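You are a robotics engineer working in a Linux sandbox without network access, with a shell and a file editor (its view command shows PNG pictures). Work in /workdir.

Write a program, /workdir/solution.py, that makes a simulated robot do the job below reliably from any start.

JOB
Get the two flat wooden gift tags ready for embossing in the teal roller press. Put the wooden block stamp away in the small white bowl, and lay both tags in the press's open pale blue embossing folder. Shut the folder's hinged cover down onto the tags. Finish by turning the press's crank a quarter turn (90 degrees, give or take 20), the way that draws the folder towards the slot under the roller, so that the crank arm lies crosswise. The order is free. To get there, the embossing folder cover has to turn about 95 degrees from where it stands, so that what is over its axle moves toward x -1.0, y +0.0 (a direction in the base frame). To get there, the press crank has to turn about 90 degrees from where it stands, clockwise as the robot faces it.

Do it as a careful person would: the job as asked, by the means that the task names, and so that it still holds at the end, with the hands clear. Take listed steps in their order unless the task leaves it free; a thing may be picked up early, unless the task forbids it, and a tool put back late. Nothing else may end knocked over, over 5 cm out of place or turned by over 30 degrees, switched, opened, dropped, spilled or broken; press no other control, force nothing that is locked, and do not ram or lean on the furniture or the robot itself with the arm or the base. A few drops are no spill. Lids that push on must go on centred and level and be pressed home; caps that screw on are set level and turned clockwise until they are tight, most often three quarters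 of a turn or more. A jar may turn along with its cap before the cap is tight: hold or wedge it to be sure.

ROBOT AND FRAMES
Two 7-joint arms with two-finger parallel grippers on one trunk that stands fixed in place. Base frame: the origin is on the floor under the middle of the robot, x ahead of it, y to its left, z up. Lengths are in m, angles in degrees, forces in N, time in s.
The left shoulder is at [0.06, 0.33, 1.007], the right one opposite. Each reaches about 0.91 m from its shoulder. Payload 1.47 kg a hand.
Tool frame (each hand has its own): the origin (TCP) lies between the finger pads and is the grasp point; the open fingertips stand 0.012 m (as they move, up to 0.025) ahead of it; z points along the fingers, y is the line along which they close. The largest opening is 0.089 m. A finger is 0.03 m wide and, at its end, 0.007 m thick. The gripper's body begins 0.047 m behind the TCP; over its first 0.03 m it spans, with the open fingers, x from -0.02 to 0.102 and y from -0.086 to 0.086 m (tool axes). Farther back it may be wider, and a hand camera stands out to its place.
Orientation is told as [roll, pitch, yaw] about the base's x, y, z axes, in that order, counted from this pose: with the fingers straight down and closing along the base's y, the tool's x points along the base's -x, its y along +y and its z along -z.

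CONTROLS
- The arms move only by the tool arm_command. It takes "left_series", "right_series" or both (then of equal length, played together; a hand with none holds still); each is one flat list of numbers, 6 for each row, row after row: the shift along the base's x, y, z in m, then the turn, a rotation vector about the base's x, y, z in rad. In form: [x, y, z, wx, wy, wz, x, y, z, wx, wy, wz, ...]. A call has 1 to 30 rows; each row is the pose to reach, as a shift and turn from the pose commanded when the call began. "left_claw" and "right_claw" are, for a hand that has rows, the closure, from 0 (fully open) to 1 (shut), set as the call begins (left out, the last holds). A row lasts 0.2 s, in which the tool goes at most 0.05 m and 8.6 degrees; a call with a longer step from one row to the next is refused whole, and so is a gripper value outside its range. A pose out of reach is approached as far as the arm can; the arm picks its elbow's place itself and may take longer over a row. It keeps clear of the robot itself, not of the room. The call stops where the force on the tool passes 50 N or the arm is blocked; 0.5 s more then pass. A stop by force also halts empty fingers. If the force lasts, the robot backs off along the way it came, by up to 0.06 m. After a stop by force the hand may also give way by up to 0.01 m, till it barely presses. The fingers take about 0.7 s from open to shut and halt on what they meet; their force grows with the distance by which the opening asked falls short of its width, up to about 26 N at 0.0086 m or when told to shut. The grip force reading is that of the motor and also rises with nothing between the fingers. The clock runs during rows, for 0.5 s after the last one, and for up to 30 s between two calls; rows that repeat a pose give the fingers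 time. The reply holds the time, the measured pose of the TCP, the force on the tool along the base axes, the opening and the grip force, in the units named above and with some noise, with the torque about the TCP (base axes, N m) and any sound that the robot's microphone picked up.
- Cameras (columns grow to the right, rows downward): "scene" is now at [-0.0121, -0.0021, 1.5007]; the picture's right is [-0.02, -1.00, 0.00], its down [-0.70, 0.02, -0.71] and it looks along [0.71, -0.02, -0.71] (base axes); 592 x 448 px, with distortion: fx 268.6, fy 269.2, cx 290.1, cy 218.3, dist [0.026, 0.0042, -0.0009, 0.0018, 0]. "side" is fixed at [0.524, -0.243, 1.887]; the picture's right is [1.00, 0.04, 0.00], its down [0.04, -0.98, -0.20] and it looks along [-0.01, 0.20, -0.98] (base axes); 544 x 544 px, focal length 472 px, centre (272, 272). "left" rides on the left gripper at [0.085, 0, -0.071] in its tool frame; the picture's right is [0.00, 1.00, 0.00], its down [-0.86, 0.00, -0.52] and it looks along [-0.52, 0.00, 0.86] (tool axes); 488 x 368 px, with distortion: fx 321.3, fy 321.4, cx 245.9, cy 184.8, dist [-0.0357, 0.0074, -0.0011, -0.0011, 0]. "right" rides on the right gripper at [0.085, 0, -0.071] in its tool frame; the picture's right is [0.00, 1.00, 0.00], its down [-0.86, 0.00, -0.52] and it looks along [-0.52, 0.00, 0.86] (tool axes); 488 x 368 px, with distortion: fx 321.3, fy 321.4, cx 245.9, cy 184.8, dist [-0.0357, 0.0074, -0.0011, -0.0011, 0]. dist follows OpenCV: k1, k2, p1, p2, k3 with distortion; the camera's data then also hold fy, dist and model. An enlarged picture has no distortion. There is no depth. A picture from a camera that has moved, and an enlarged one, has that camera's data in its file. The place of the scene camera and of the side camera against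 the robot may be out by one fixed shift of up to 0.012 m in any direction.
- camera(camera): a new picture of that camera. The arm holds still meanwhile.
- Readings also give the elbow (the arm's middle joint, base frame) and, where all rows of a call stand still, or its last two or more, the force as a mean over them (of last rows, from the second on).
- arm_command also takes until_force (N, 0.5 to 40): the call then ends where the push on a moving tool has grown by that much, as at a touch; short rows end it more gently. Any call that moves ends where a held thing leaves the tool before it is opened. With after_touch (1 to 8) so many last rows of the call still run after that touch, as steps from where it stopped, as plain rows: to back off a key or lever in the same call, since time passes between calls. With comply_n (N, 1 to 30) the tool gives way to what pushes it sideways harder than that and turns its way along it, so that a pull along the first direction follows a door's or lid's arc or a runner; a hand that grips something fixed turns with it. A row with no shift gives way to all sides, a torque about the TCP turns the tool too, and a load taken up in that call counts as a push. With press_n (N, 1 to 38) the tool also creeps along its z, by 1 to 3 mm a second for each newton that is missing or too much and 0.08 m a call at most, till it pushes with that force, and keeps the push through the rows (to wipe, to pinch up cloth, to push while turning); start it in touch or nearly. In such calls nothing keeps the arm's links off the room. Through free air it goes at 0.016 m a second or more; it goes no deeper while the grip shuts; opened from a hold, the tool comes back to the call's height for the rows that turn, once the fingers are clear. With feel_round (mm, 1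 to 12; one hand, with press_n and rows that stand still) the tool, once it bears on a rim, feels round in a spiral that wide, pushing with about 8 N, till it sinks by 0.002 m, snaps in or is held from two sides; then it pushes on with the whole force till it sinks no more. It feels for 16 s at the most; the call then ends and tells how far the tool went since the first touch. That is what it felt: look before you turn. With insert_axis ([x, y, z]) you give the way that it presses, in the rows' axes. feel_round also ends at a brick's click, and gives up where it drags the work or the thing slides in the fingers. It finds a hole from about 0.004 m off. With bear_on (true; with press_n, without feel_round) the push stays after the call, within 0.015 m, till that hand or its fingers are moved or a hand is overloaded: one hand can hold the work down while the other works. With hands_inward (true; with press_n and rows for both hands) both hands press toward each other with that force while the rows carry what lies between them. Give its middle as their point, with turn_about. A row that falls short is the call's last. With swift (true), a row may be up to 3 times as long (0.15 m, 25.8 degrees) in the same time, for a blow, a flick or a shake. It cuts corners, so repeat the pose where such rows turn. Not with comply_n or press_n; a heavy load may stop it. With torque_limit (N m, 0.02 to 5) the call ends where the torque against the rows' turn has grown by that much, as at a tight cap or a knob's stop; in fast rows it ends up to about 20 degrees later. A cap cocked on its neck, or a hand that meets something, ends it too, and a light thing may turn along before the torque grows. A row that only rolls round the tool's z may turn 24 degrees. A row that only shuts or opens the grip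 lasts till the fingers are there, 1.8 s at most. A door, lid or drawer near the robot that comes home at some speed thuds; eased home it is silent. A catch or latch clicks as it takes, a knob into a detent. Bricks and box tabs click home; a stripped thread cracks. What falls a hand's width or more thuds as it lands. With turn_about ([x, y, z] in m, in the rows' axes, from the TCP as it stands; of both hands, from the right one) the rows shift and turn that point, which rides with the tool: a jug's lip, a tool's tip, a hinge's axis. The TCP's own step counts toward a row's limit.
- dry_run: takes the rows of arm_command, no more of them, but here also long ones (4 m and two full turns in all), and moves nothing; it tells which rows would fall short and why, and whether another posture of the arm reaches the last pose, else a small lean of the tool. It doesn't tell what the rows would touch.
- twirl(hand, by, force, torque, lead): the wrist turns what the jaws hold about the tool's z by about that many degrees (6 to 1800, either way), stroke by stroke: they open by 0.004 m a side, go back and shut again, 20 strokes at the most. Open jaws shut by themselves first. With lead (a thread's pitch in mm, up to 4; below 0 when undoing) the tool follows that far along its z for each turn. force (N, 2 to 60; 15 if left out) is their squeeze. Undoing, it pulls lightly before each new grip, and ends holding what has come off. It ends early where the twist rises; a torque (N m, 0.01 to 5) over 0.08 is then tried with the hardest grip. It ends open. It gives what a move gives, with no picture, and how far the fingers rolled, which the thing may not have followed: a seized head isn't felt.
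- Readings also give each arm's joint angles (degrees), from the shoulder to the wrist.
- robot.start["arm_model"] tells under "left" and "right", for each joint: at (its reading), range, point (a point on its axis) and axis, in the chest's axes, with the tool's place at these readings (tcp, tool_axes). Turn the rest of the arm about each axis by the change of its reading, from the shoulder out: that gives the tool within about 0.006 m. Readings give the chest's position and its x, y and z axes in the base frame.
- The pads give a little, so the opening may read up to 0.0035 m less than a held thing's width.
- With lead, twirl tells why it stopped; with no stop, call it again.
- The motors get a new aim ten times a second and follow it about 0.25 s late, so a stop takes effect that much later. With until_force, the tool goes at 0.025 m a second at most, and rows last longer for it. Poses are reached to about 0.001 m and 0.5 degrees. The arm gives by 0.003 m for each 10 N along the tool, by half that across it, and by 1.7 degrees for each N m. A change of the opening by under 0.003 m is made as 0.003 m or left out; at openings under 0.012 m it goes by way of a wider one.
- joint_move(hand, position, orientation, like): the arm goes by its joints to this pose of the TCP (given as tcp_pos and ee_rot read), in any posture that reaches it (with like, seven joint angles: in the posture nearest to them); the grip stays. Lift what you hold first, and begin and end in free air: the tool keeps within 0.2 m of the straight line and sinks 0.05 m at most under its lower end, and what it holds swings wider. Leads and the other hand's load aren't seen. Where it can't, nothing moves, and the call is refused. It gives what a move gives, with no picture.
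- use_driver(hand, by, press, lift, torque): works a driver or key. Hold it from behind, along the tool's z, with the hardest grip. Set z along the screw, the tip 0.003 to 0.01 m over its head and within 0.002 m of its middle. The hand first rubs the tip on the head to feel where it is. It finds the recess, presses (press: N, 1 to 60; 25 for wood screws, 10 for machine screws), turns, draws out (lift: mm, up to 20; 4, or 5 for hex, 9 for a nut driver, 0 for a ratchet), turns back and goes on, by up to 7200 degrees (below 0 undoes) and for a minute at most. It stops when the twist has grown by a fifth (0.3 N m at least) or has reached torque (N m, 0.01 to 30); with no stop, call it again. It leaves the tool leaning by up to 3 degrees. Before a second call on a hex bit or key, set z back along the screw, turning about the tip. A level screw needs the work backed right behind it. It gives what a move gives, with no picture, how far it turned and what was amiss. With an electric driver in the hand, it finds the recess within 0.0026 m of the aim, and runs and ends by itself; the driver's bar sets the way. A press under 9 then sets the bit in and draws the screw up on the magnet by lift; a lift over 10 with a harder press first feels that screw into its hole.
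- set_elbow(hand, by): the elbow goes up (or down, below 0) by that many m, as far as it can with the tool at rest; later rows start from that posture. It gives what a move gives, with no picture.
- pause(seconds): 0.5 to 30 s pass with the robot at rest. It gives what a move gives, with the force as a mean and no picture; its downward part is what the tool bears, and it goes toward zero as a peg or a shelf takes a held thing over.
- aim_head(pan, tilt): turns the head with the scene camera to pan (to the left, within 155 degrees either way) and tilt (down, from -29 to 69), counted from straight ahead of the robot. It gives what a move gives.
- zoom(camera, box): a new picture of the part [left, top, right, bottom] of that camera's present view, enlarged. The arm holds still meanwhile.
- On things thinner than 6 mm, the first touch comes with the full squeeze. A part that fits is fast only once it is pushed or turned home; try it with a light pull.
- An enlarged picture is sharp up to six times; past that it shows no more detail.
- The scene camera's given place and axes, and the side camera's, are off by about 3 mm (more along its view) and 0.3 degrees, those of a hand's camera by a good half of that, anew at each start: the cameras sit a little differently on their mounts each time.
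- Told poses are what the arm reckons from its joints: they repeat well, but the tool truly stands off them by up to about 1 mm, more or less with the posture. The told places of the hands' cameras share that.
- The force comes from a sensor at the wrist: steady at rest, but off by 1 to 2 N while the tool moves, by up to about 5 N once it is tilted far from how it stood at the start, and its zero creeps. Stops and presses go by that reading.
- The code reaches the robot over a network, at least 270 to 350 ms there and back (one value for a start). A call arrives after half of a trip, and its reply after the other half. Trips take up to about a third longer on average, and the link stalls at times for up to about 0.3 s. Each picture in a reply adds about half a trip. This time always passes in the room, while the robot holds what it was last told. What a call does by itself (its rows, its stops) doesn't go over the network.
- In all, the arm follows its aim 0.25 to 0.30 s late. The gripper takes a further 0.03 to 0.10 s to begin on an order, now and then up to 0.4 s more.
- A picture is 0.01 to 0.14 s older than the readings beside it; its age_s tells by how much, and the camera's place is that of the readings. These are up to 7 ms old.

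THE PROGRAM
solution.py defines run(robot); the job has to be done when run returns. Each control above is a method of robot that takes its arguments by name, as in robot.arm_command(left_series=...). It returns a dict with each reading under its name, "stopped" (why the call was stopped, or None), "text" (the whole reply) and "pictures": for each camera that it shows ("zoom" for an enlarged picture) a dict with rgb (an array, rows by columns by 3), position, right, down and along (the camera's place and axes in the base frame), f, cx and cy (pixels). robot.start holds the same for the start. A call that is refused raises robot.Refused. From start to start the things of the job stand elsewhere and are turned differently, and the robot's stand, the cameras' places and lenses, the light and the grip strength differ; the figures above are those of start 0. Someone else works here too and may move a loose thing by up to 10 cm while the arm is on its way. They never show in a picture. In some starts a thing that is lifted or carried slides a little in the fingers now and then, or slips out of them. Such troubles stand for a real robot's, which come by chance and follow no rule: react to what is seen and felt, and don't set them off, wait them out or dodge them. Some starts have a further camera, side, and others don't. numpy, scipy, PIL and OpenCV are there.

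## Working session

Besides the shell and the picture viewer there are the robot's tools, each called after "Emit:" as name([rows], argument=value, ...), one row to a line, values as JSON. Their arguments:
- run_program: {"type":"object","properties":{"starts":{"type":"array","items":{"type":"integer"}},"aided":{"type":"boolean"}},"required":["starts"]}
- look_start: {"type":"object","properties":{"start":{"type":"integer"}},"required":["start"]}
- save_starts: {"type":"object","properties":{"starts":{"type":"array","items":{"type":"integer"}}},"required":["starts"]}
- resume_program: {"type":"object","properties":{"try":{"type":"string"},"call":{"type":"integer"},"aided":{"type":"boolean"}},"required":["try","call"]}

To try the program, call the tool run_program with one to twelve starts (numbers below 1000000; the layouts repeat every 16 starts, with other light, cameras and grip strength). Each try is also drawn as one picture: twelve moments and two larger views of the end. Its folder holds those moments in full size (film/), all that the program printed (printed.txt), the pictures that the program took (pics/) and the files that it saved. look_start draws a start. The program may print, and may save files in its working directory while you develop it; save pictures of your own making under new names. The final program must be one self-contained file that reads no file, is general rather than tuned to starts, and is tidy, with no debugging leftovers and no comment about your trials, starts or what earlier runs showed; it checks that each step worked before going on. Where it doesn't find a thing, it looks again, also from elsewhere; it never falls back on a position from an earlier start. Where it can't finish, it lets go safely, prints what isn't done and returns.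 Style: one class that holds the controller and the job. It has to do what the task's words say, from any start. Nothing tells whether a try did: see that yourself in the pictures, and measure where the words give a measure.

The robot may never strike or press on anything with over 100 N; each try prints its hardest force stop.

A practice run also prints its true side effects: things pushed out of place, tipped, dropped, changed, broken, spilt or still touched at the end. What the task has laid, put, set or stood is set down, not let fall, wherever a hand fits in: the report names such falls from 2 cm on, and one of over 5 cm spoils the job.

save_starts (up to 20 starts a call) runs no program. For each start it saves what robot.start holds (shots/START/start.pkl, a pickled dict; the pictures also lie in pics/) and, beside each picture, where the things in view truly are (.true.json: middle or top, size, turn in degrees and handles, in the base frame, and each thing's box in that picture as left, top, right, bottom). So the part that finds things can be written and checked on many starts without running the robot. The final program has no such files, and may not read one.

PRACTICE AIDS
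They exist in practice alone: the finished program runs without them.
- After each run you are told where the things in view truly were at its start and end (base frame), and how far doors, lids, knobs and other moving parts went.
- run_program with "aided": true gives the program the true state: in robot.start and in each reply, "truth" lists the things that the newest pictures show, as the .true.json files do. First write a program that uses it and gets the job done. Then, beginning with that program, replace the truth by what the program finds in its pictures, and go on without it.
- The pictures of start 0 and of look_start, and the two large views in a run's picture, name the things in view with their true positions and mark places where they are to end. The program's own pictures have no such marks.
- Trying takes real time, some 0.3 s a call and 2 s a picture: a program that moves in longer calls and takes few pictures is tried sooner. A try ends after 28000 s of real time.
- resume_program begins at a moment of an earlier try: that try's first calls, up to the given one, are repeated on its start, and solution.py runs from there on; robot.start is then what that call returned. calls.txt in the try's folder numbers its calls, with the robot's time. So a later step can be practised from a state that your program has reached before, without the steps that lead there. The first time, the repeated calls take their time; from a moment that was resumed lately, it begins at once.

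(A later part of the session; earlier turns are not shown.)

View /workdir/pics/all_right.png

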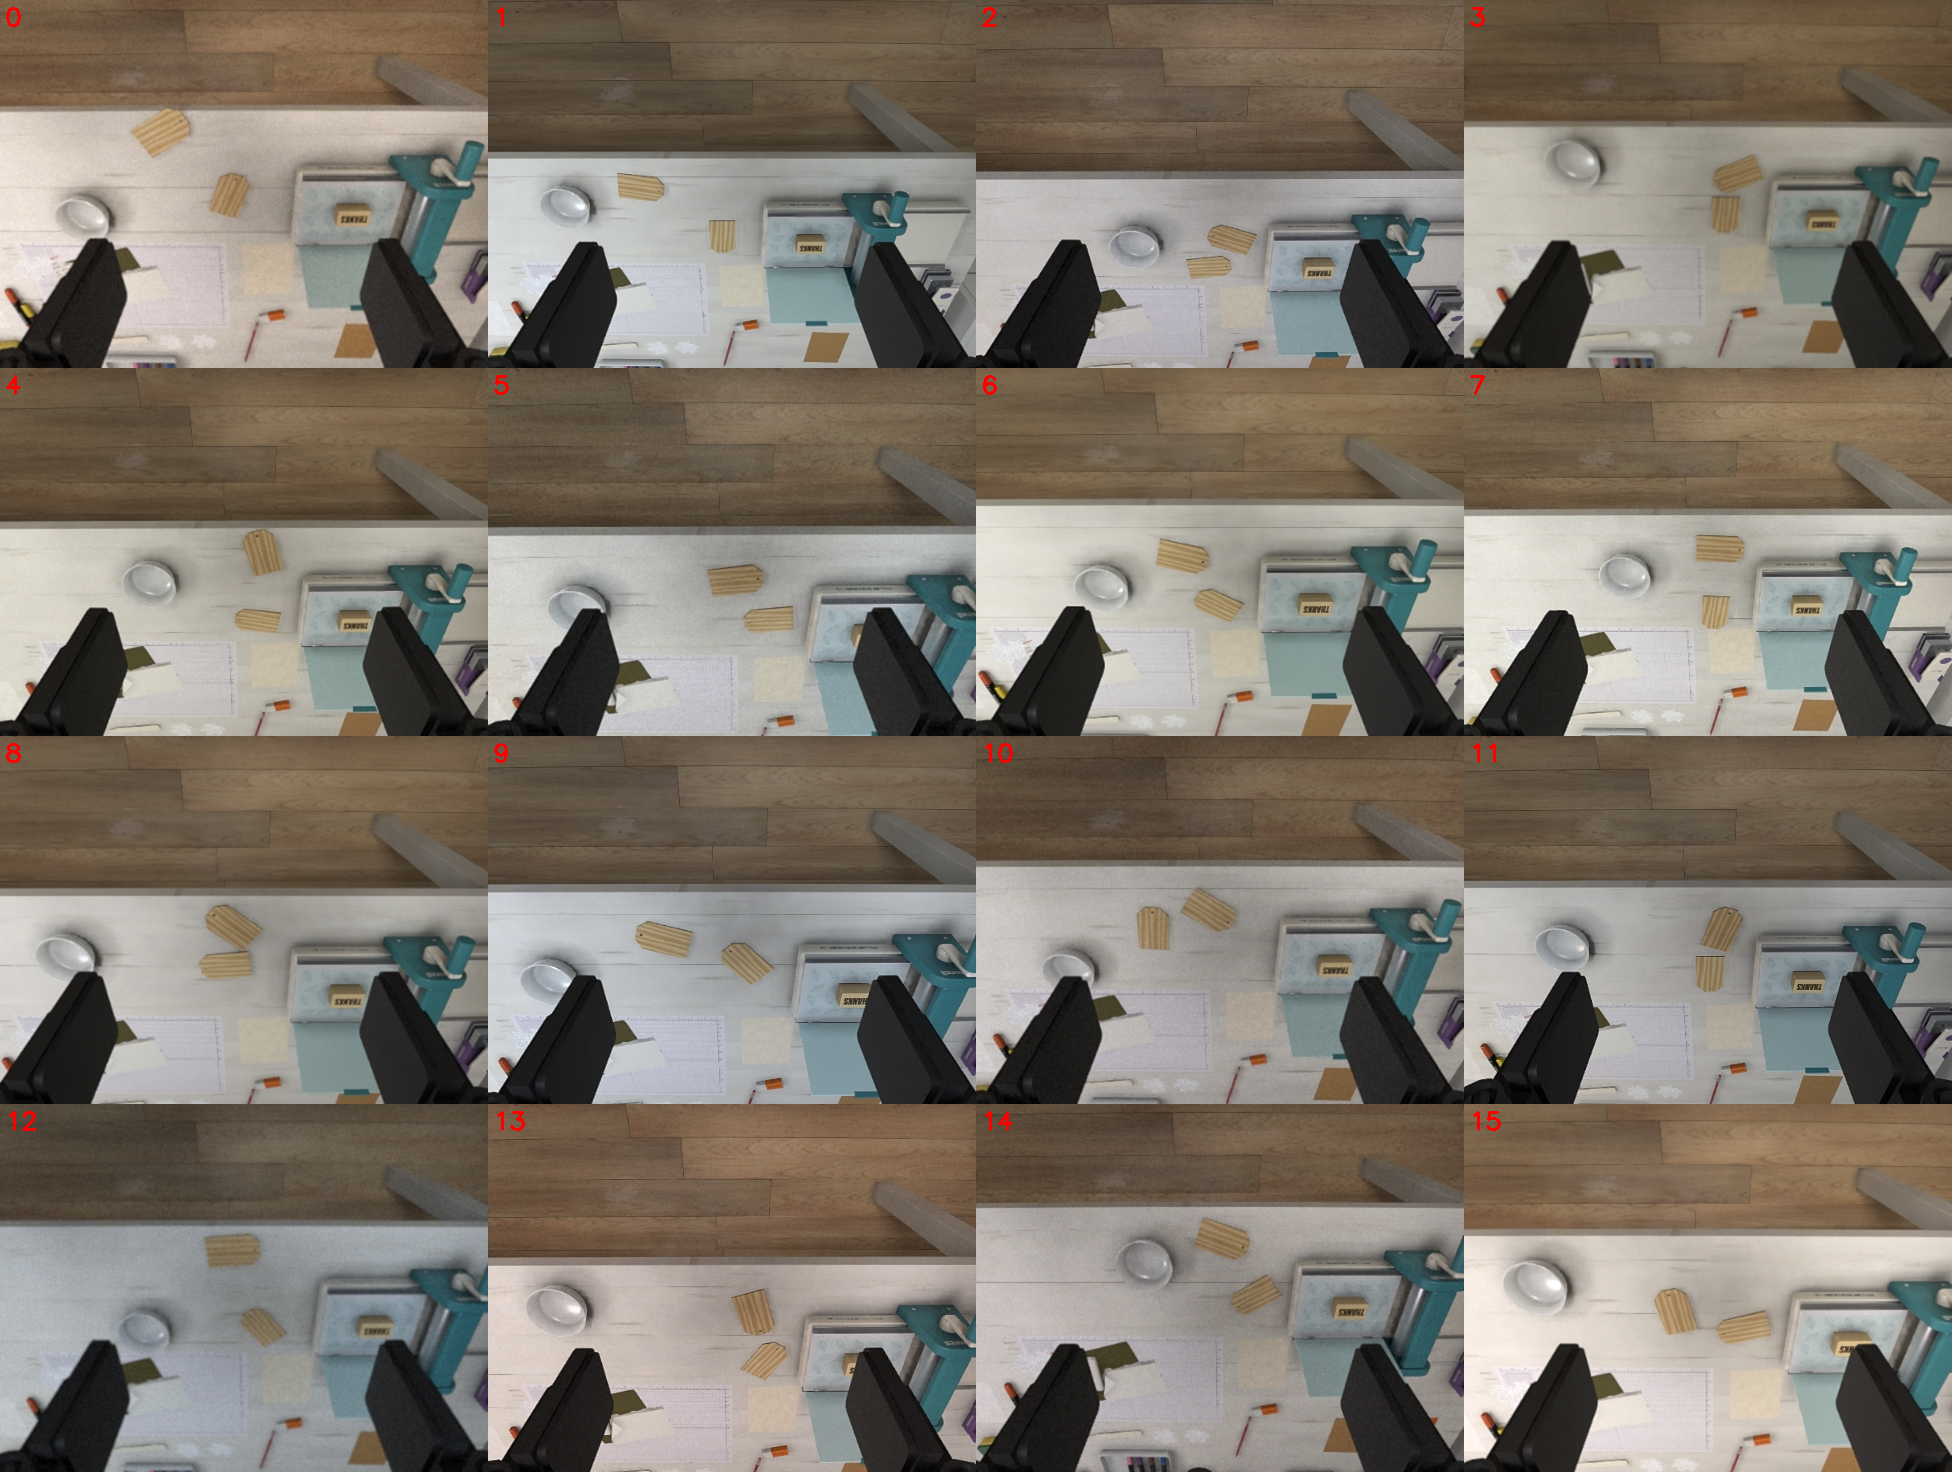

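View /workdir/pics/all_left.png

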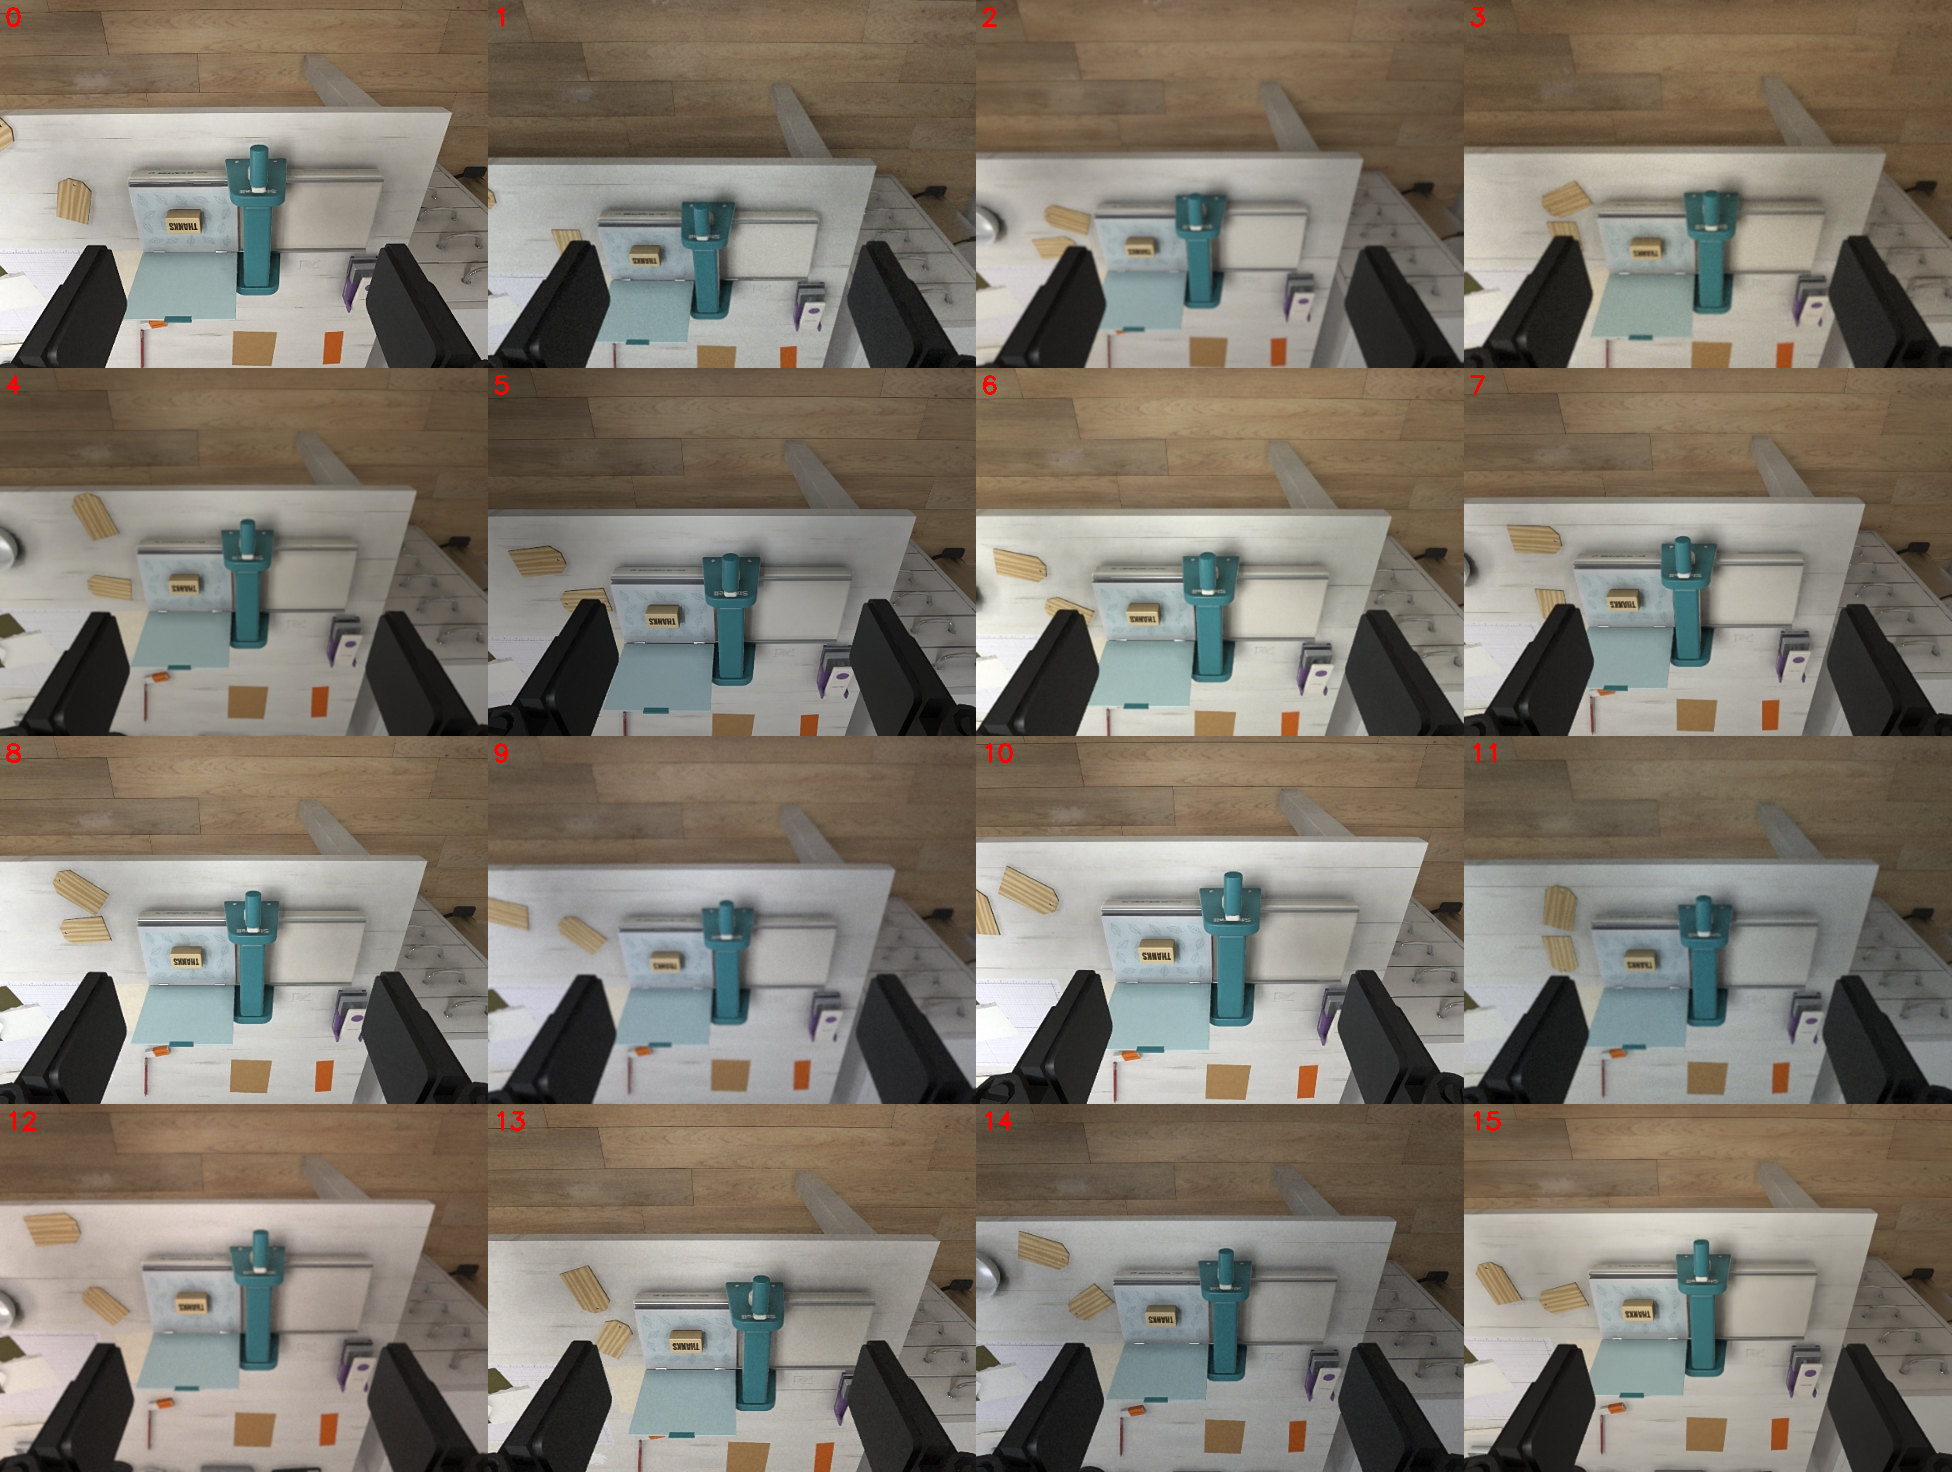

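```bash
cd /workdir; mkdir -p dev; cat > dev/base.py <<'E'
import numpy as np, cv2, pickle
from scipy.spatial.transform import Rotation as Rot
R0=np.diag([-1.,1.,-1.])
def rpy(r=0,p=0,y=0): return Rot.from_euler('xyz',[r,p,y],degrees=True).as_matrix()@R0
class B:
    def __init__(s,robot):
        s.r=robot; s.last=robot.start; s.n=0
        s.truth=robot.start.get('truth')
    def note(s,rep):
        if 'left_tcp_pos' in rep: s.last=rep
        return rep
    def pose(s,h):
        return np.array(s.last[h+'_tcp_pos']), rpy(*s.last[h+'_ee_rot'])
    def move(s,h,p,R=None,step=0.04,ang=7.5,claw=None,hold=0,**kw):
        p0,Ra=s.pose(h)
        if R is None: R=Ra
        d=np.array(p)-p0; w=Rot.from_matrix(R@Ra.T).as_rotvec()
        n=int(max(1,np.ceil(np.linalg.norm(d)/step),np.ceil(np.degrees(np.linalg.norm(w))/ang)))
        if n+hold>30:
            f=25/n
            s.move(h,p0+d*f,Rot.from_rotvec(w*f).as_matrix()@Ra,step,ang,claw,0,**kw)
            return s.move(h,p,R,step,ang,claw,hold,**kw)
        rows=[np.r_[d,w]*k/n for k in range(1,n+1)]; rows+= [rows[-1]]*hold
        a={h+'_series':[float(v) for v in np.ravel(rows)]}
        if claw is not None: a[h+'_claw']=float(claw)
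        rep=s.note(s.r.arm_command(**a,**kw))
        print(h,'->',np.round(p,4),'got',rep[h+'_tcp_pos'],rep[h+'_ee_rot'],'F',rep[h+'_ft_force'],'op',rep[h+'_opening'],rep[h+'_grasp_force'],'stop',rep['stopped'],'J',rep[h+'_joint angles'])
        return rep
    def claw(s,h,c):
        return s.move(h,s.pose(h)[0],claw=c,hold=3)
    def pic(s,cam,name=None,box=None):
        rep=s.r.camera(camera=cam) if box is None else s.r.zoom(camera=cam,box=box)
        s.note(rep)
        pic=rep['pictures'][cam if box is None else 'zoom']
        if name: pickle.dump(dict(pic,truth=rep.get('truth')),open(name+'.pkl','wb'))
        return pic
E
cat dev/base.py > solution.py; cat >> solution.py <<'E'
def run(robot):
    b=B(robot)
    print(robot.start.get('truth'))
    px,py=0.61,0.15
    rep=b.move('left',[px-0.12,py,1.05],rpy(0,0,0))
    print(rep['text']); print(rep.keys(), rep['pictures'].keys())
    b.move('right',[0.45,-0.35,1.1],rpy())
    b.pic('left','a')
    b.move('left',[px-0.06,py-0.06,1.0],rpy(0,25,0)); b.pic('left','b')
    b.move('left',[px-0.22,py-0.06,0.93],rpy(0,-35,0)); b.pic('left','c')
    b.move('left',[px-0.1,py+0.15,1.1],rpy(0,0,0))
    b.move('right',[px-0.02,py-0.33,0.95],rpy(0,-35,90)); b.pic('right','d')
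    b.move('right',[0.5,-0.4,0.95],rpy(0,0,0))
    for c in (0,0.1,0.2,0.3,0.4,0.5,0.65,0.8,1.0):
        b.move('right',[0.52,-0.38,0.795],rpy(),claw=c,hold=3)
        rep=b.move('right',[0.52,-0.38,0.765],rpy(),step=0.002,until_force=3)
        if c==0: print(rep['text'])
        rep=b.note(robot.pause(seconds=0.6)); print('TOUCH',c,rep['right_tcp_pos'],rep['right_opening'],rep['right_ft_force'])
    b.move('right',[0.5,-0.4,0.95],rpy(0,0,0),claw=0)
    b.pic('scene','e')
    b.pic('scene','f',box=[190,170,330,290])
E
```

```text
(no output)
```

Emit:
run_program(starts=[0], aided=true)

```text
start 0: the program ran to its end; ended at 76 s after 41 calls; force stops 0; side effects: none; picture: runs/002_start0/film.png
truly, at the start (base frame, m): wood block stamp middle [0.598, 0.035, 0.819], turned -90.0 degrees; bead dish middle [0.635, -0.44, 0.776], turned 100.0 degrees; plywood gift tag middle [0.474, -0.276, 0.761], turned 121.0 degrees; embossing folder top [0.608, 0.035, 0.806], turned -90.0 degrees; plywood gift tag middle [0.597, -0.171, 0.761], turned 161.0 degrees; embossing folder cover middle [0.68, 0.035, 0.876], turned to 95.0 degrees (shut 0.0, open 99.0); press crank middle [0.484, 0.15, 0.863], turned to 0.0 degrees (shut 0.0, open 360.0); press roller middle [0.61, 0.15, 0.831], turned to 0.0 degrees (shut 0.0, open 360.0); embossing press middle [0.61, 0.15, 0.819], turned -90.0 degrees; press bed middle [0.61, 0.035, 0.8], slid to 0.0 (shut 0.0, open 0.23)
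truly, at the end (base frame, m): wood block stamp middle [0.598, 0.035, 0.819], turned -90.0 degrees; bead dish middle [0.635, -0.44, 0.776], turned 100.0 degrees; plywood gift tag middle [0.474, -0.276, 0.761], turned 121.0 degrees; embossing folder top [0.608, 0.035, 0.806], turned -90.0 degrees; plywood gift tag middle [0.597, -0.171, 0.761], turned 161.0 degrees; embossing folder cover middle [0.68, 0.035, 0.876], turned to 95.0 degrees (shut 0.0, open 99.0); press crank middle [0.484, 0.15, 0.863], turned to 0.0 degrees (shut 0.0, open 360.0); press roller middle [0.61, 0.15, 0.831], turned to 0.0 degrees (shut 0.0, open 360.0); embossing press middle [0.61, 0.15, 0.819], turned -90.0 degrees; silicone mat middle [0.817, -0.434, 0.761], its own corners [[0.724, -0.384, 0.761], [0.767, -0.527, 0.761], [0.91, -0.483, 0.761], [0.866, -0.34, 0.761]], 100% lying open; red and green acetate leaf middle [0.78, -0.567, 0.761], its own corners [[0.755, -0.543, 0.761], [0.756, -0.592, 0.761], [0.807, -0.586, 0.761], [0.811, -0.548, 0.761]], 100% lying open; printed backing paper middle [0.815, -0.498, 0.764], its own corners [[0.768, -0.489, 0.77], [0.769, -0.558, 0.761], [0.863, -0.556, 0.76], [0.862, -0.488, 0.77]], 77% lying open; crinkled foil piece middle [0.833, -0.386, 0.762], its own corners [[0.773, -0.331, 0.76], [0.8, -0.443, 0.764], [0.894, -0.439, 0.764], [0.866, -0.315, 0.761]], 100% lying open; white backing paper middle [0.845, -0.392, 0.763], its own corners [[0.784, -0.33, 0.761], [0.83, -0.422, 0.778], [0.905, -0.457, 0.767], [0.872, -0.31, 0.761]], 95% lying open; punch plunger middle [0.759, 0.37, 0.8], slid to -0.0 (shut 0.0, open 0.016); grid paper sheet middle [0.85, -0.398, 0.76], its own corners [[0.71, -0.182, 0.76], [0.71, -0.614, 0.76], [0.99, -0.614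, 0.76], [0.99, -0.182, 0.76]], 100% lying open
truly, parts that move: embossing folder cover turns from 0 (shut) to 99 (open) degrees: 95 at the start, 95 to 95 on the way, 95 at the end; press crank turns from 0 (shut) to 360 (open) degrees: 0 at the start, 0 to 0 on the way, 0 at the end; press roller turns from 0 (shut) to 360 (open) degrees: 0 at the start, 0 to 0 on the way, 0 at the end; press bed slides from 0 (shut) to 230 (open) mm: 0 at the start, 0 to 0 on the way, 0 at the end; punch plunger slides from 0 (shut) to 16 (open) mm: -0 at the start, -0 to -0 on the way, -0 at the end; punch lever turns from -9 (shut) to 2 (open) degrees: -9 at the start, -9 to -9 on the way, -9 at the end
85.2, 123.1, -89.8, 95.7, -136.7]
TOUCH 0.4 [0.52, -0.3805, 0.7827] 0.0527 [-0.1, -0.3, 0.6]
right -> [ 0.52  -0.38   0.795] got [0.5198, -0.3789, 0.7949] [0.0, 0.1, 0.3] F [0.1, -0.3, 0.1] op 0.0439 0.0 stop None J [100.5, -92.0, -83.9, 122.9, -88.3, 96.4, -136.9]
right -> [ 0.52  -0.38   0.765] got [0.5196, -0.38, 0.784] [0.0, 0.1, 0.4] F [-0.3, 0.1, 0.4] op 0.0439 0.1 stop stopped in row 7 (right hand): the force on the tool changed by as much as was asked; the commanded pose now lies on the row's line, as far along as the tool got J [100.2, -92.3, -85.3, 123.1, -89.3, 95.3, -137.1]
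TOUCH 0.5 [0.5197, -0.3801, 0.784] 0.0439 [0.2, 0.0, 0.1]
right -> [ 0.52  -0.38   0.795] got [0.5203, -0.3797, 0.7945] [0.0, 0.1, -0.2] F [0.0, 0.0, 0.1] op 0.0308 0.0 stop None J [100.5, -91.5, -84.1, 122.8, -88.0, 95.8, -136.6]
right -> [ 0.52  -0.38   0.765] got [0.52, -0.3791, 0.7853] [0.0, 0.1, -0.1] F [0.0, -0.2, 0.4] op 0.0308 0.0 stop stopped in row 7 (right hand): the force on the tool changed by as much as was asked; the commanded pose now lies on the row's line, as far along as the tool got J [100.2, -91.8, -85.4, 123.1, -88.9, 94.8, -136.6]
TOUCH 0.65 [0.5201, -0.3792, 0.7853] 0.0308 [-0.2, 0.0, 0.2]
right -> [ 0.52  -0.38   0.795] got [0.5201, -0.3802, 0.7948] [0.0, -0.4, -0.2] F [0.0, -0.2, 0.0] op 0.018 0.1 stop None J [99.9, -91.1, -84.4, 123.4, -88.1, 95.0, -136.6]
right -> [ 0.52  -0.38   0.765] got [0.5197, -0.3801, 0.7857] [0.0, -0.3, 0.1] F [0.0, -0.1, 0.7] op 0.018 0.1 stop stopped in row 7 (right hand): the force on the tool changed by as much as was asked; the commanded pose now lies on the row's line, as far along as the tool got J [99.8, -91.3, -85.6, 123.5, -88.9, 94.1, -136.9]
TOUCH 0.8 [0.5198, -0.3802, 0.7858] 0.018 [0.0, 0.1, 0.1]
right -> [ 0.52  -0.38   0.795] got [0.5205, -0.3801, 0.7946] [0.1, 0.2, 0.1] F [0.1, -0.2, -0.3] op 0.0 20.3 stop None J [100.4, -90.5, -84.6, 122.7, -87.3, 94.9, -137.0]
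right -> [ 0.52  -0.38   0.765] got [0.52, -0.3805, 0.785] [0.0, 0.2, 0.1] F [-0.3, -0.5, 0.6] op 0.0 21.0 stop stopped in row 8 (right hand): the force on the tool changed by as much as was asked; the commanded pose now lies on the row's line, as far along as the tool got J [100.1, -90.8, -86.0, 123.0, -88.3, 93.9, -137.0]
TOUCH 1.0 [0.5201, -0.3805, 0.785] 0.0 [-0.1, 0.0, 0.5]
right -> [ 0.5  -0.4   0.95] got [0.5003, -0.4001, 0.9499] [0.1, -0.2, 0.2] F [0.1, -0.1, -0.3] op 0.0887 0.1 stop None J [98.9, -81.0, -66.0, 117.2, -70.4, 106.3, -139.3]
```

```bash
cd /workdir; ls runs/002_start0 runs/002_start0/*/; grep -v '^right ->' runs/002_start0/printed.txt | cut -c1-400 | tail -n +2; cat runs/002_start0/calls.txt | cut -c1-150| head -20
```

```text
runs/002_start0:
a.pkl
b.pkl
c.pkl
calls.txt
d.pkl
e.pkl
f.pkl
film
film.png
pics
printed.txt
solution.py

runs/002_start0/film/:
00_0s.png
01_6s.png
02_19s.png
03_25s.png
04_32s.png
05_38s.png
06_49s.png
07_55s.png
08_60s.png
09_66s.png
10_75s.png
11_76s.png

runs/002_start0/pics/:
000_left.json
000_left.png
000_right.json
000_right.png
000_scene.json
000_scene.png
000_side.json
000_side.png
003_left.json
003_left.png
006_left.json
006_left.png
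008_left.json
008_left.png
012_right.json
012_right.png
052_scene.json
052_scene.png
053_zoom.json
053_zoom.png
left -> [0.49 0.15 1.05] got [0.4901, 0.1501, 1.0503] [0.0, 0.1, 0.0] F [-0.3, 0.1, 0.7] op 0.0887 0.0 stop None J [48.7, -2.8, -25.3, 106.1, -1.2, 76.6, -156.3]
clock: 1.7
left_tcp_pos: [0.4901, 0.1501, 1.0503]
left_ee_rot: [0.0, 0.1, 0.0]
left_ft_force: [-0.3, 0.1, 0.7]
left_wrist_torque: [-0.02, -0.05, 0.0]
left_opening: 0.0887
left_grasp_force: 0.0
left_joint angles: [48.7, -2.8, -25.3, 106.1, -1.2, 76.6, -156.3]
left_elbow: [0.099, 0.32, 1.3021]
right_tcp_pos: [0.3648, -0.1413, 1.1791]
right_ee_rot: [0.0, -0.1, 0.0]
right_ft_force: [0.2, -0.1, -0.1]
right_wrist_torque: [0.01, 0.03, 0.0]
right_opening: 0.0887
right_grasp_force: 0.0
right_joint angles: [59.4, -20.8, -20.3, 100.9, -7.2, 98.5, -140.8]
right_elbow: [0.046, -0.389, 1.298]
left joints allow a turn about the tool's z of: [20.0, -330.0]
chest position: [0.0, 0.0, 1.007]
chest axes: [[1.0, 0.0, 0.0], [0.0, 1.0, 0.0], [0.0, 0.0, 1.0]]
head pan, tilt: [-1.3, 44.9]
dict_keys(['stopped', 'text', 'clock', 'left_tcp_pos', 'left_ee_rot', 'left_ft_force', 'left_wrist_torque', 'left_opening', 'left_grasp_force', 'left_joint angles', 'left_elbow', 'right_tcp_pos', 'right_ee_rot', 'right_ft_force', 'right_wrist_torque', 'right_opening', 'right_grasp_force', 'right_joint angles', 'right_elbow', "left joints allow a turn about the tool's z of", 'chest position', 'ches
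left -> [0.55 0.09 1.  ] got [0.5498, 0.0896, 0.9997] [0.1, 24.8, -0.1] F [-0.2, -0.1, 0.8] op 0.0887 0.0 stop None J [34.1, 39.9, -22.8, 56.0, 21.1, 110.4, -163.8]
left -> [0.39 0.09 0.93] got [0.39, 0.0903, 0.9303] [-0.3, -34.7, 0.1] F [-0.2, 0.8, -0.6] op 0.0887 0.1 stop None J [50.4, -22.4, -7.9, 153.8, -53.0, 32.5, -95.6]
left -> [0.51 0.3  1.1 ] got [0.5099, 0.2999, 1.1] [-0.1, -0.2, -0.4] F [0.3, -0.3, 0.2] op 0.0887 0.1 stop None J [57.9, -8.5, -49.6, 100.9, -6.4, 84.5, -171.2]
clock: 25.2
left_tcp_pos: [0.5099, 0.3001, 1.1]
left_ee_rot: [0.1, -0.2, -0.2]
left_ft_force: [-0.3, -0.4, 0.1]
left_wrist_torque: [0.06, -0.04, 0.0]
left_opening: 0.0887
left_grasp_force: 0.0
left_joint angles: [57.8, -8.4, -49.5, 100.8, -6.5, 84.5, -171.0]
left_elbow: [0.0891, 0.3591, 1.3018]
right_tcp_pos: [0.5202, -0.3796, 0.773]
right_ee_rot: [0.1, 0.1, -0.2]
right_ft_force: [0.0, 0.0, 0.3]
right_wrist_torque: [-0.01, 0.03, 0.0]
right_opening: 0.0887
right_grasp_force: 0.1
right_joint angles: [100.4, -96.3, -85.3, 123.1, -92.6, 97.4, -136.7]
right_elbow: [0.1639, -0.6079, 0.979]
right joints allow a turn about the tool's z of: [310.0, -30.0]
chest position: [0.0, 0.0, 1.007]
chest axes: [[1.0, 0.0, 0.0], [0.0, 1.0, 0.0], [0.0, 0.0, 1.0]]
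head pan, tilt: [-1.3, 44.8]
stopped in row 13 (right hand): the force on the tool changed by as much as was asked; the commanded pose now lies on the row's line, as far along as the tool got
TOUCH 0 [0.5203, -0.3796, 0.773] 0.0887 [-0.1, 0.1, 0.2]
TOUCH 0.1 [0.5203, -0.3801, 0.776] 0.0799 [0.1, 0.2, 0.6]
TOUCH 0.2 [0.5199, -0.3801, 0.7788] 0.0707 [-0.2, -0.5, 0.9]
TOUCH 0.3 [0.5204, -0.3801, 0.7811] 0.0619 [-0.1, -0.4, 0.4]
TOUCH 0.4 [0.52, -0.3805, 0.7827] 0.0527 [-0.1, -0.3, 0.6]
TOUCH 0.5 [0.5197, -0.3801, 0.784] 0.0439 [0.2, 0.0, 0.1]
TOUCH 0.65 [0.5201, -0.3792, 0.7853] 0.0308 [-0.2, 0.0, 0.2]
TOUCH 0.8 [0.5198, -0.3802, 0.7858] 0.018 [0.0, 0.1, 0.1]
TOUCH 1.0 [0.5201, -0.3805, 0.785] 0.0 [-0.1, 0.0, 0.5]
1 1.7 s arm_command
2 3.9 s arm_command
3 4.2 s camera
4 6.2 s arm_command
5 6.5 s camera
6 9.2 s arm_command
7 9.6 s camera
8 12.2 s arm_command
9 15.7 s arm_command
10 16.0 s camera
11 19.5 s arm_command
12 21.8 s arm_command
13 25.2 s arm_command
14 26.7 s pause
15 28.4 s arm_command
16 31.7 s arm_command
17 33.2 s pause
18 34.9 s arm_command
19 37.8 s arm_command
20 39.3 s pause
```

```bash
cd /workdir; python3 -c "
import cv2,numpy as np
P='runs/002_start0/pics/'
ims=[cv2.resize(cv2.imread(P+n+'.png'),(976,736),interpolation=cv2.INTER_CUBIC) for n in ('003_left','006_left','008_left','012_right')]
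cv2.imwrite('pics/v.png',np.vstack([np.hstack(ims[:2]),np.hstack(ims[2:])]))
print(cv2.imread(P+'053_zoom.png').shape)
"; cat runs/002_start0/pics/053_zoom.json
```

```text
(450, 592, 3)
{"position": [-0.0121, -0.0021, 1.5007], "right": [-0.0235, -0.9997, 0.0], "down": [-0.7051, 0.0165, -0.709], "along": [0.7088, -0.0166, -0.7052], "f": 1012.0, "cx": 409.0, "cy": 181.1, "age_s": 0.031}
```

View /workdir/pics/v.png

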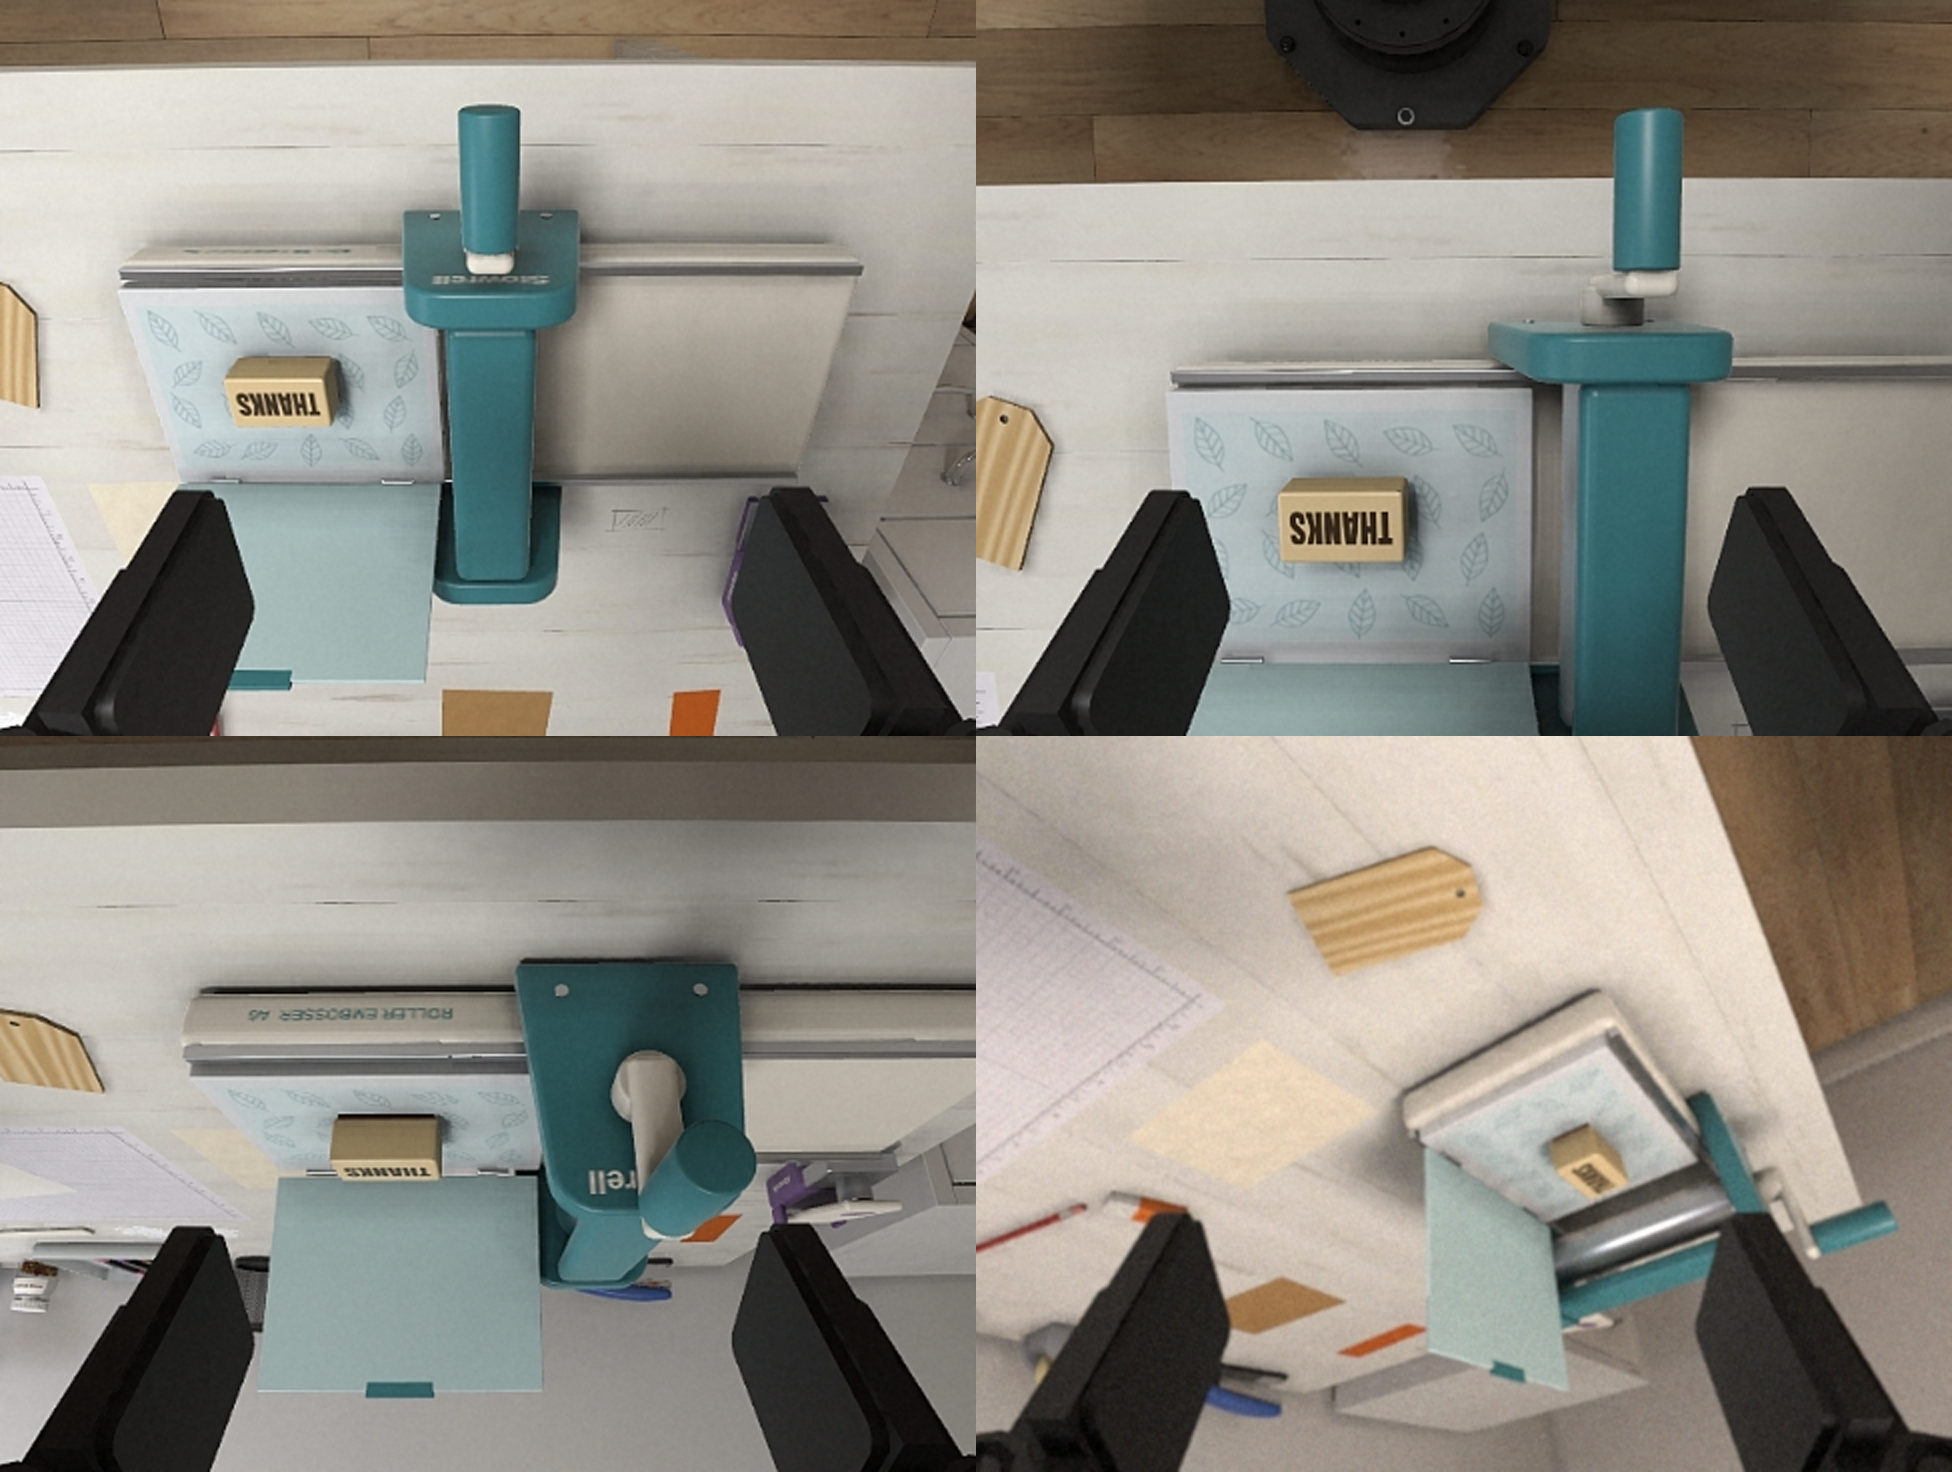

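View /workdir/runs/002_start0/pics/053_zoom.png

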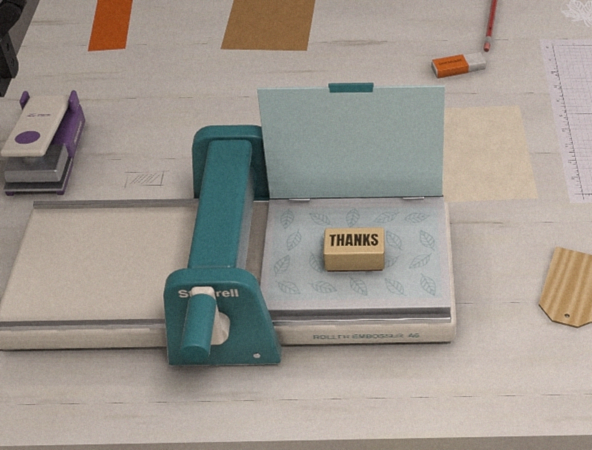

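```bash
cd /workdir; cat > dev/geo.py <<'E'
import numpy as np, cv2, pickle, json
def load(p):
    if p.endswith('.pkl'): return pickle.load(open(p,'rb'))
    d=json.load(open(p.replace('.png','.json'))); d['rgb']=cv2.imread(p)[:,:,::-1].copy(); return d
def KD(p):
    return np.array([[p['f'],0,p['cx']],[0,p.get('fy',p['f']),p['cy']],[0,0,1.]]), np.array(p.get('dist',[0,0,0,0,0]),float)
def ax(p): return np.array([p['right'],p['down'],p['along']],float)
def rays(p,uv):
    K,D=KD(p); n=cv2.undistortPoints(np.array(uv,float).reshape(-1,1,2),K,D).reshape(-1,2)
    return np.c_[n,np.ones(len(n))]@ax(p)
def plane(p,uv,v,k=2):
    r=rays(p,uv); o=np.array(p['position']); return o+r*((v-o[k])/r[:,k])[:,None]
def proj(p,P):
    K,D=KD(p); c=(np.array(P,float).reshape(-1,3)-p['position'])@ax(p).T
    return cv2.projectPoints(c,np.zeros(3),np.zeros(3),K,D)[0].reshape(-1,2)
def tri(*a):
    A=np.zeros((3,3));b=np.zeros(3)
    for p,uv in a:
        r=rays(p,[uv])[0]; r/=np.linalg.norm(r); M=np.eye(3)-np.outer(r,r); A+=M;b+=M@p['position']
    return np.linalg.solve(A,b)
def rect(p,z,x0,x1,y0,y1,res=0.0005):
    xs=np.arange(x1,x0,-res); ys=np.arange(y1,y0,-res)
    X,Y=np.meshgrid(xs,ys,indexing='ij'); uv=proj(p,np.c_[X.ravel(),Y.ravel(),np.full(X.size,z)]).astype(np.float32)
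    return cv2.remap(p['rgb'],uv[:,0].reshape(X.shape),uv[:,1].reshape(X.shape),cv2.INTER_CUBIC)
E
cat > /tmp/m.py <<'E'
import sys; sys.path.insert(0,'dev')
from geo import *
np.set_printoptions(precision=4,suppress=True)
a,b,c,d=[load(f'runs/002_start0/{n}.pkl') for n in 'abcd']
A=lambda u,v:(a,(u/2-.25,v/2-.25)); Bq=lambda u,v:(b,((u-976)/2-.25,v/2-.25)); C=lambda u,v:(c,(u/2-.25,(v-736)/2-.25)); D=lambda u,v:(d,((u-976)/2-.25,(v-736)/2-.25))
o=np.array([.61,.15,0])
pl=lambda q,v,k=2: plane(q[0],[q[1]],v,k)[0]-o
print('plate foot',pl(A(404,211),.762),pl(A(579,211),.762),pl(C(520,963),.762),pl(C(738,966),.762))
print('plate top b',[pl(Bq(*q),.876) for q in ((1530,345),(1732,345),(1550,382),(1710,382),(1600,333))])
print('bar',tri(A(449,335),Bq(1580,392))-o,tri(A(535,335),Bq(1690,392))-o)
print('bar z.872',[pl(q,.872) for q in (A(449,335),A(535,335),A(456,578),A(528,578),Bq(1578,400),Bq(1691,400))])
print('back plate',[pl(q,.876) for q in (A(440,595),A(553,595),A(490,603))])
print('handle',[pl(Bq(*q),.881) for q in ((1614,115),(1684,115),(1614,268),(1680,268))],[pl(A(*q),.881) for q in ((458,110),(521,110),(464,250),(518,250))])
print('folder',[pl(Bq(*q),.806) for q in ((1167,391),(1533,389),(1531,660),(1185,412),(1515,410),(1515,638))])
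print('folder a',[pl(A(*q),.806) for q in ((120,290),(180,480),(441,482))])
print('cover',tri(A(426,682),C(542,1389))-o,[pl(C(*q),.686,0) for q in ((259,1390),(542,1389),(365,1383),(433,1383),(365,1398),(433,1398))])
print('stamp',[pl(Bq(*q),.833) for q in ((1278,495),(1404,495),(1281,561),(1404,561))])
print('rail',[pl(Bq(*q),.80) for q in ((1171,372),(1171,384))])
print('tag',[pl(D(*q),.763)+o for q in ((1287,893),(1436,847),(1472,862),(1482,905),(1463,935),(1337,975),(1460,892))])
im=[rect(b,.806,.43,.75,-.08,.24),rect(a,.806,.43,.75,-.08,.24)]
cv2.imwrite('pics/v.png',np.hstack(im)[:,:,::-1])
E
python3 /tmp/m.py
```

```text
plate foot [-0.0927 -0.0504  0.762 ] [-0.0927  0.0491  0.762 ] [-0.0903 -0.0485  0.762 ] [-0.0884  0.0518  0.762 ]
plate top b [array([-0.0911, -0.0391,  0.876 ]), array([-0.0909,  0.0321,  0.876 ]), array([-0.0781, -0.0319,  0.876 ]), array([-0.0779,  0.0248,  0.876 ]), array([-0.0953, -0.0146,  0.876 ])]
bar [-0.0735 -0.02    0.8741] [-0.0742  0.0179  0.8764]
bar z.872 [array([-0.0716, -0.0192,  0.872 ]), array([-0.0716,  0.0185,  0.872 ]), array([ 0.0839, -0.0208,  0.872 ]), array([0.084, 0.02 , 0.872]), array([-0.071 , -0.0213,  0.872 ]), array([-0.0708,  0.0197,  0.872 ])]
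back plate [array([ 0.0935, -0.03  ,  0.876 ]), array([0.0936, 0.0343, 0.876 ]), array([ 0.1004, -0.0015,  0.876 ])]
handle [array([-0.1675, -0.0123,  0.881 ]), array([-0.1676,  0.011 ,  0.881 ]), array([-0.1175, -0.0113,  0.881 ]), array([-0.1175,  0.0111,  0.881 ])] [array([-0.166 , -0.0122,  0.881 ]), array([-0.166,  0.01 ,  0.881]), array([-0.1142, -0.0113,  0.881 ]), array([-0.1142,  0.0099,  0.881 ])]
folder [array([-0.065 , -0.2005,  0.806 ]), array([-0.0656, -0.0307,  0.806 ]), array([ 0.0684, -0.0302,  0.806 ]), array([-0.0551, -0.1926,  0.806 ]), array([-0.0558, -0.039 ,  0.806 ]), array([ 0.0568, -0.0382,  0.806 ])]
folder a [array([-0.0639, -0.2003,  0.806 ]), array([ 0.0693, -0.2016,  0.806 ]), array([ 0.0702, -0.0332,  0.806 ])]
cover [ 0.079  -0.0319  0.939 ] [array([ 0.076 , -0.1973,  0.9401]), array([ 0.076 , -0.0323,  0.9391]), array([ 0.076 , -0.1356,  0.9359]), array([ 0.076 , -0.0959,  0.9358]), array([ 0.076, -0.135,  0.944]), array([ 0.076 , -0.0956,  0.9439])]
stamp [array([-0.0238, -0.1423,  0.833 ]), array([-0.0238, -0.0883,  0.833 ]), array([ 0.0058, -0.1422,  0.833 ]), array([ 0.0058, -0.0887,  0.833 ])]
rail [array([-0.0732, -0.201 ,  0.8   ]), array([-0.0675, -0.2013,  0.8   ])]
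tag [array([ 0.6304, -0.213 ,  0.763 ]), array([ 0.5592, -0.1871,  0.763 ]), array([ 0.5502, -0.1699,  0.763 ]), array([ 0.5599, -0.1463,  0.763 ]), array([ 0.5783, -0.137 ,  0.763 ]), array([ 0.6479, -0.1597,  0.763 ]), array([ 0.5643, -0.1599,  0.763 ])]
```

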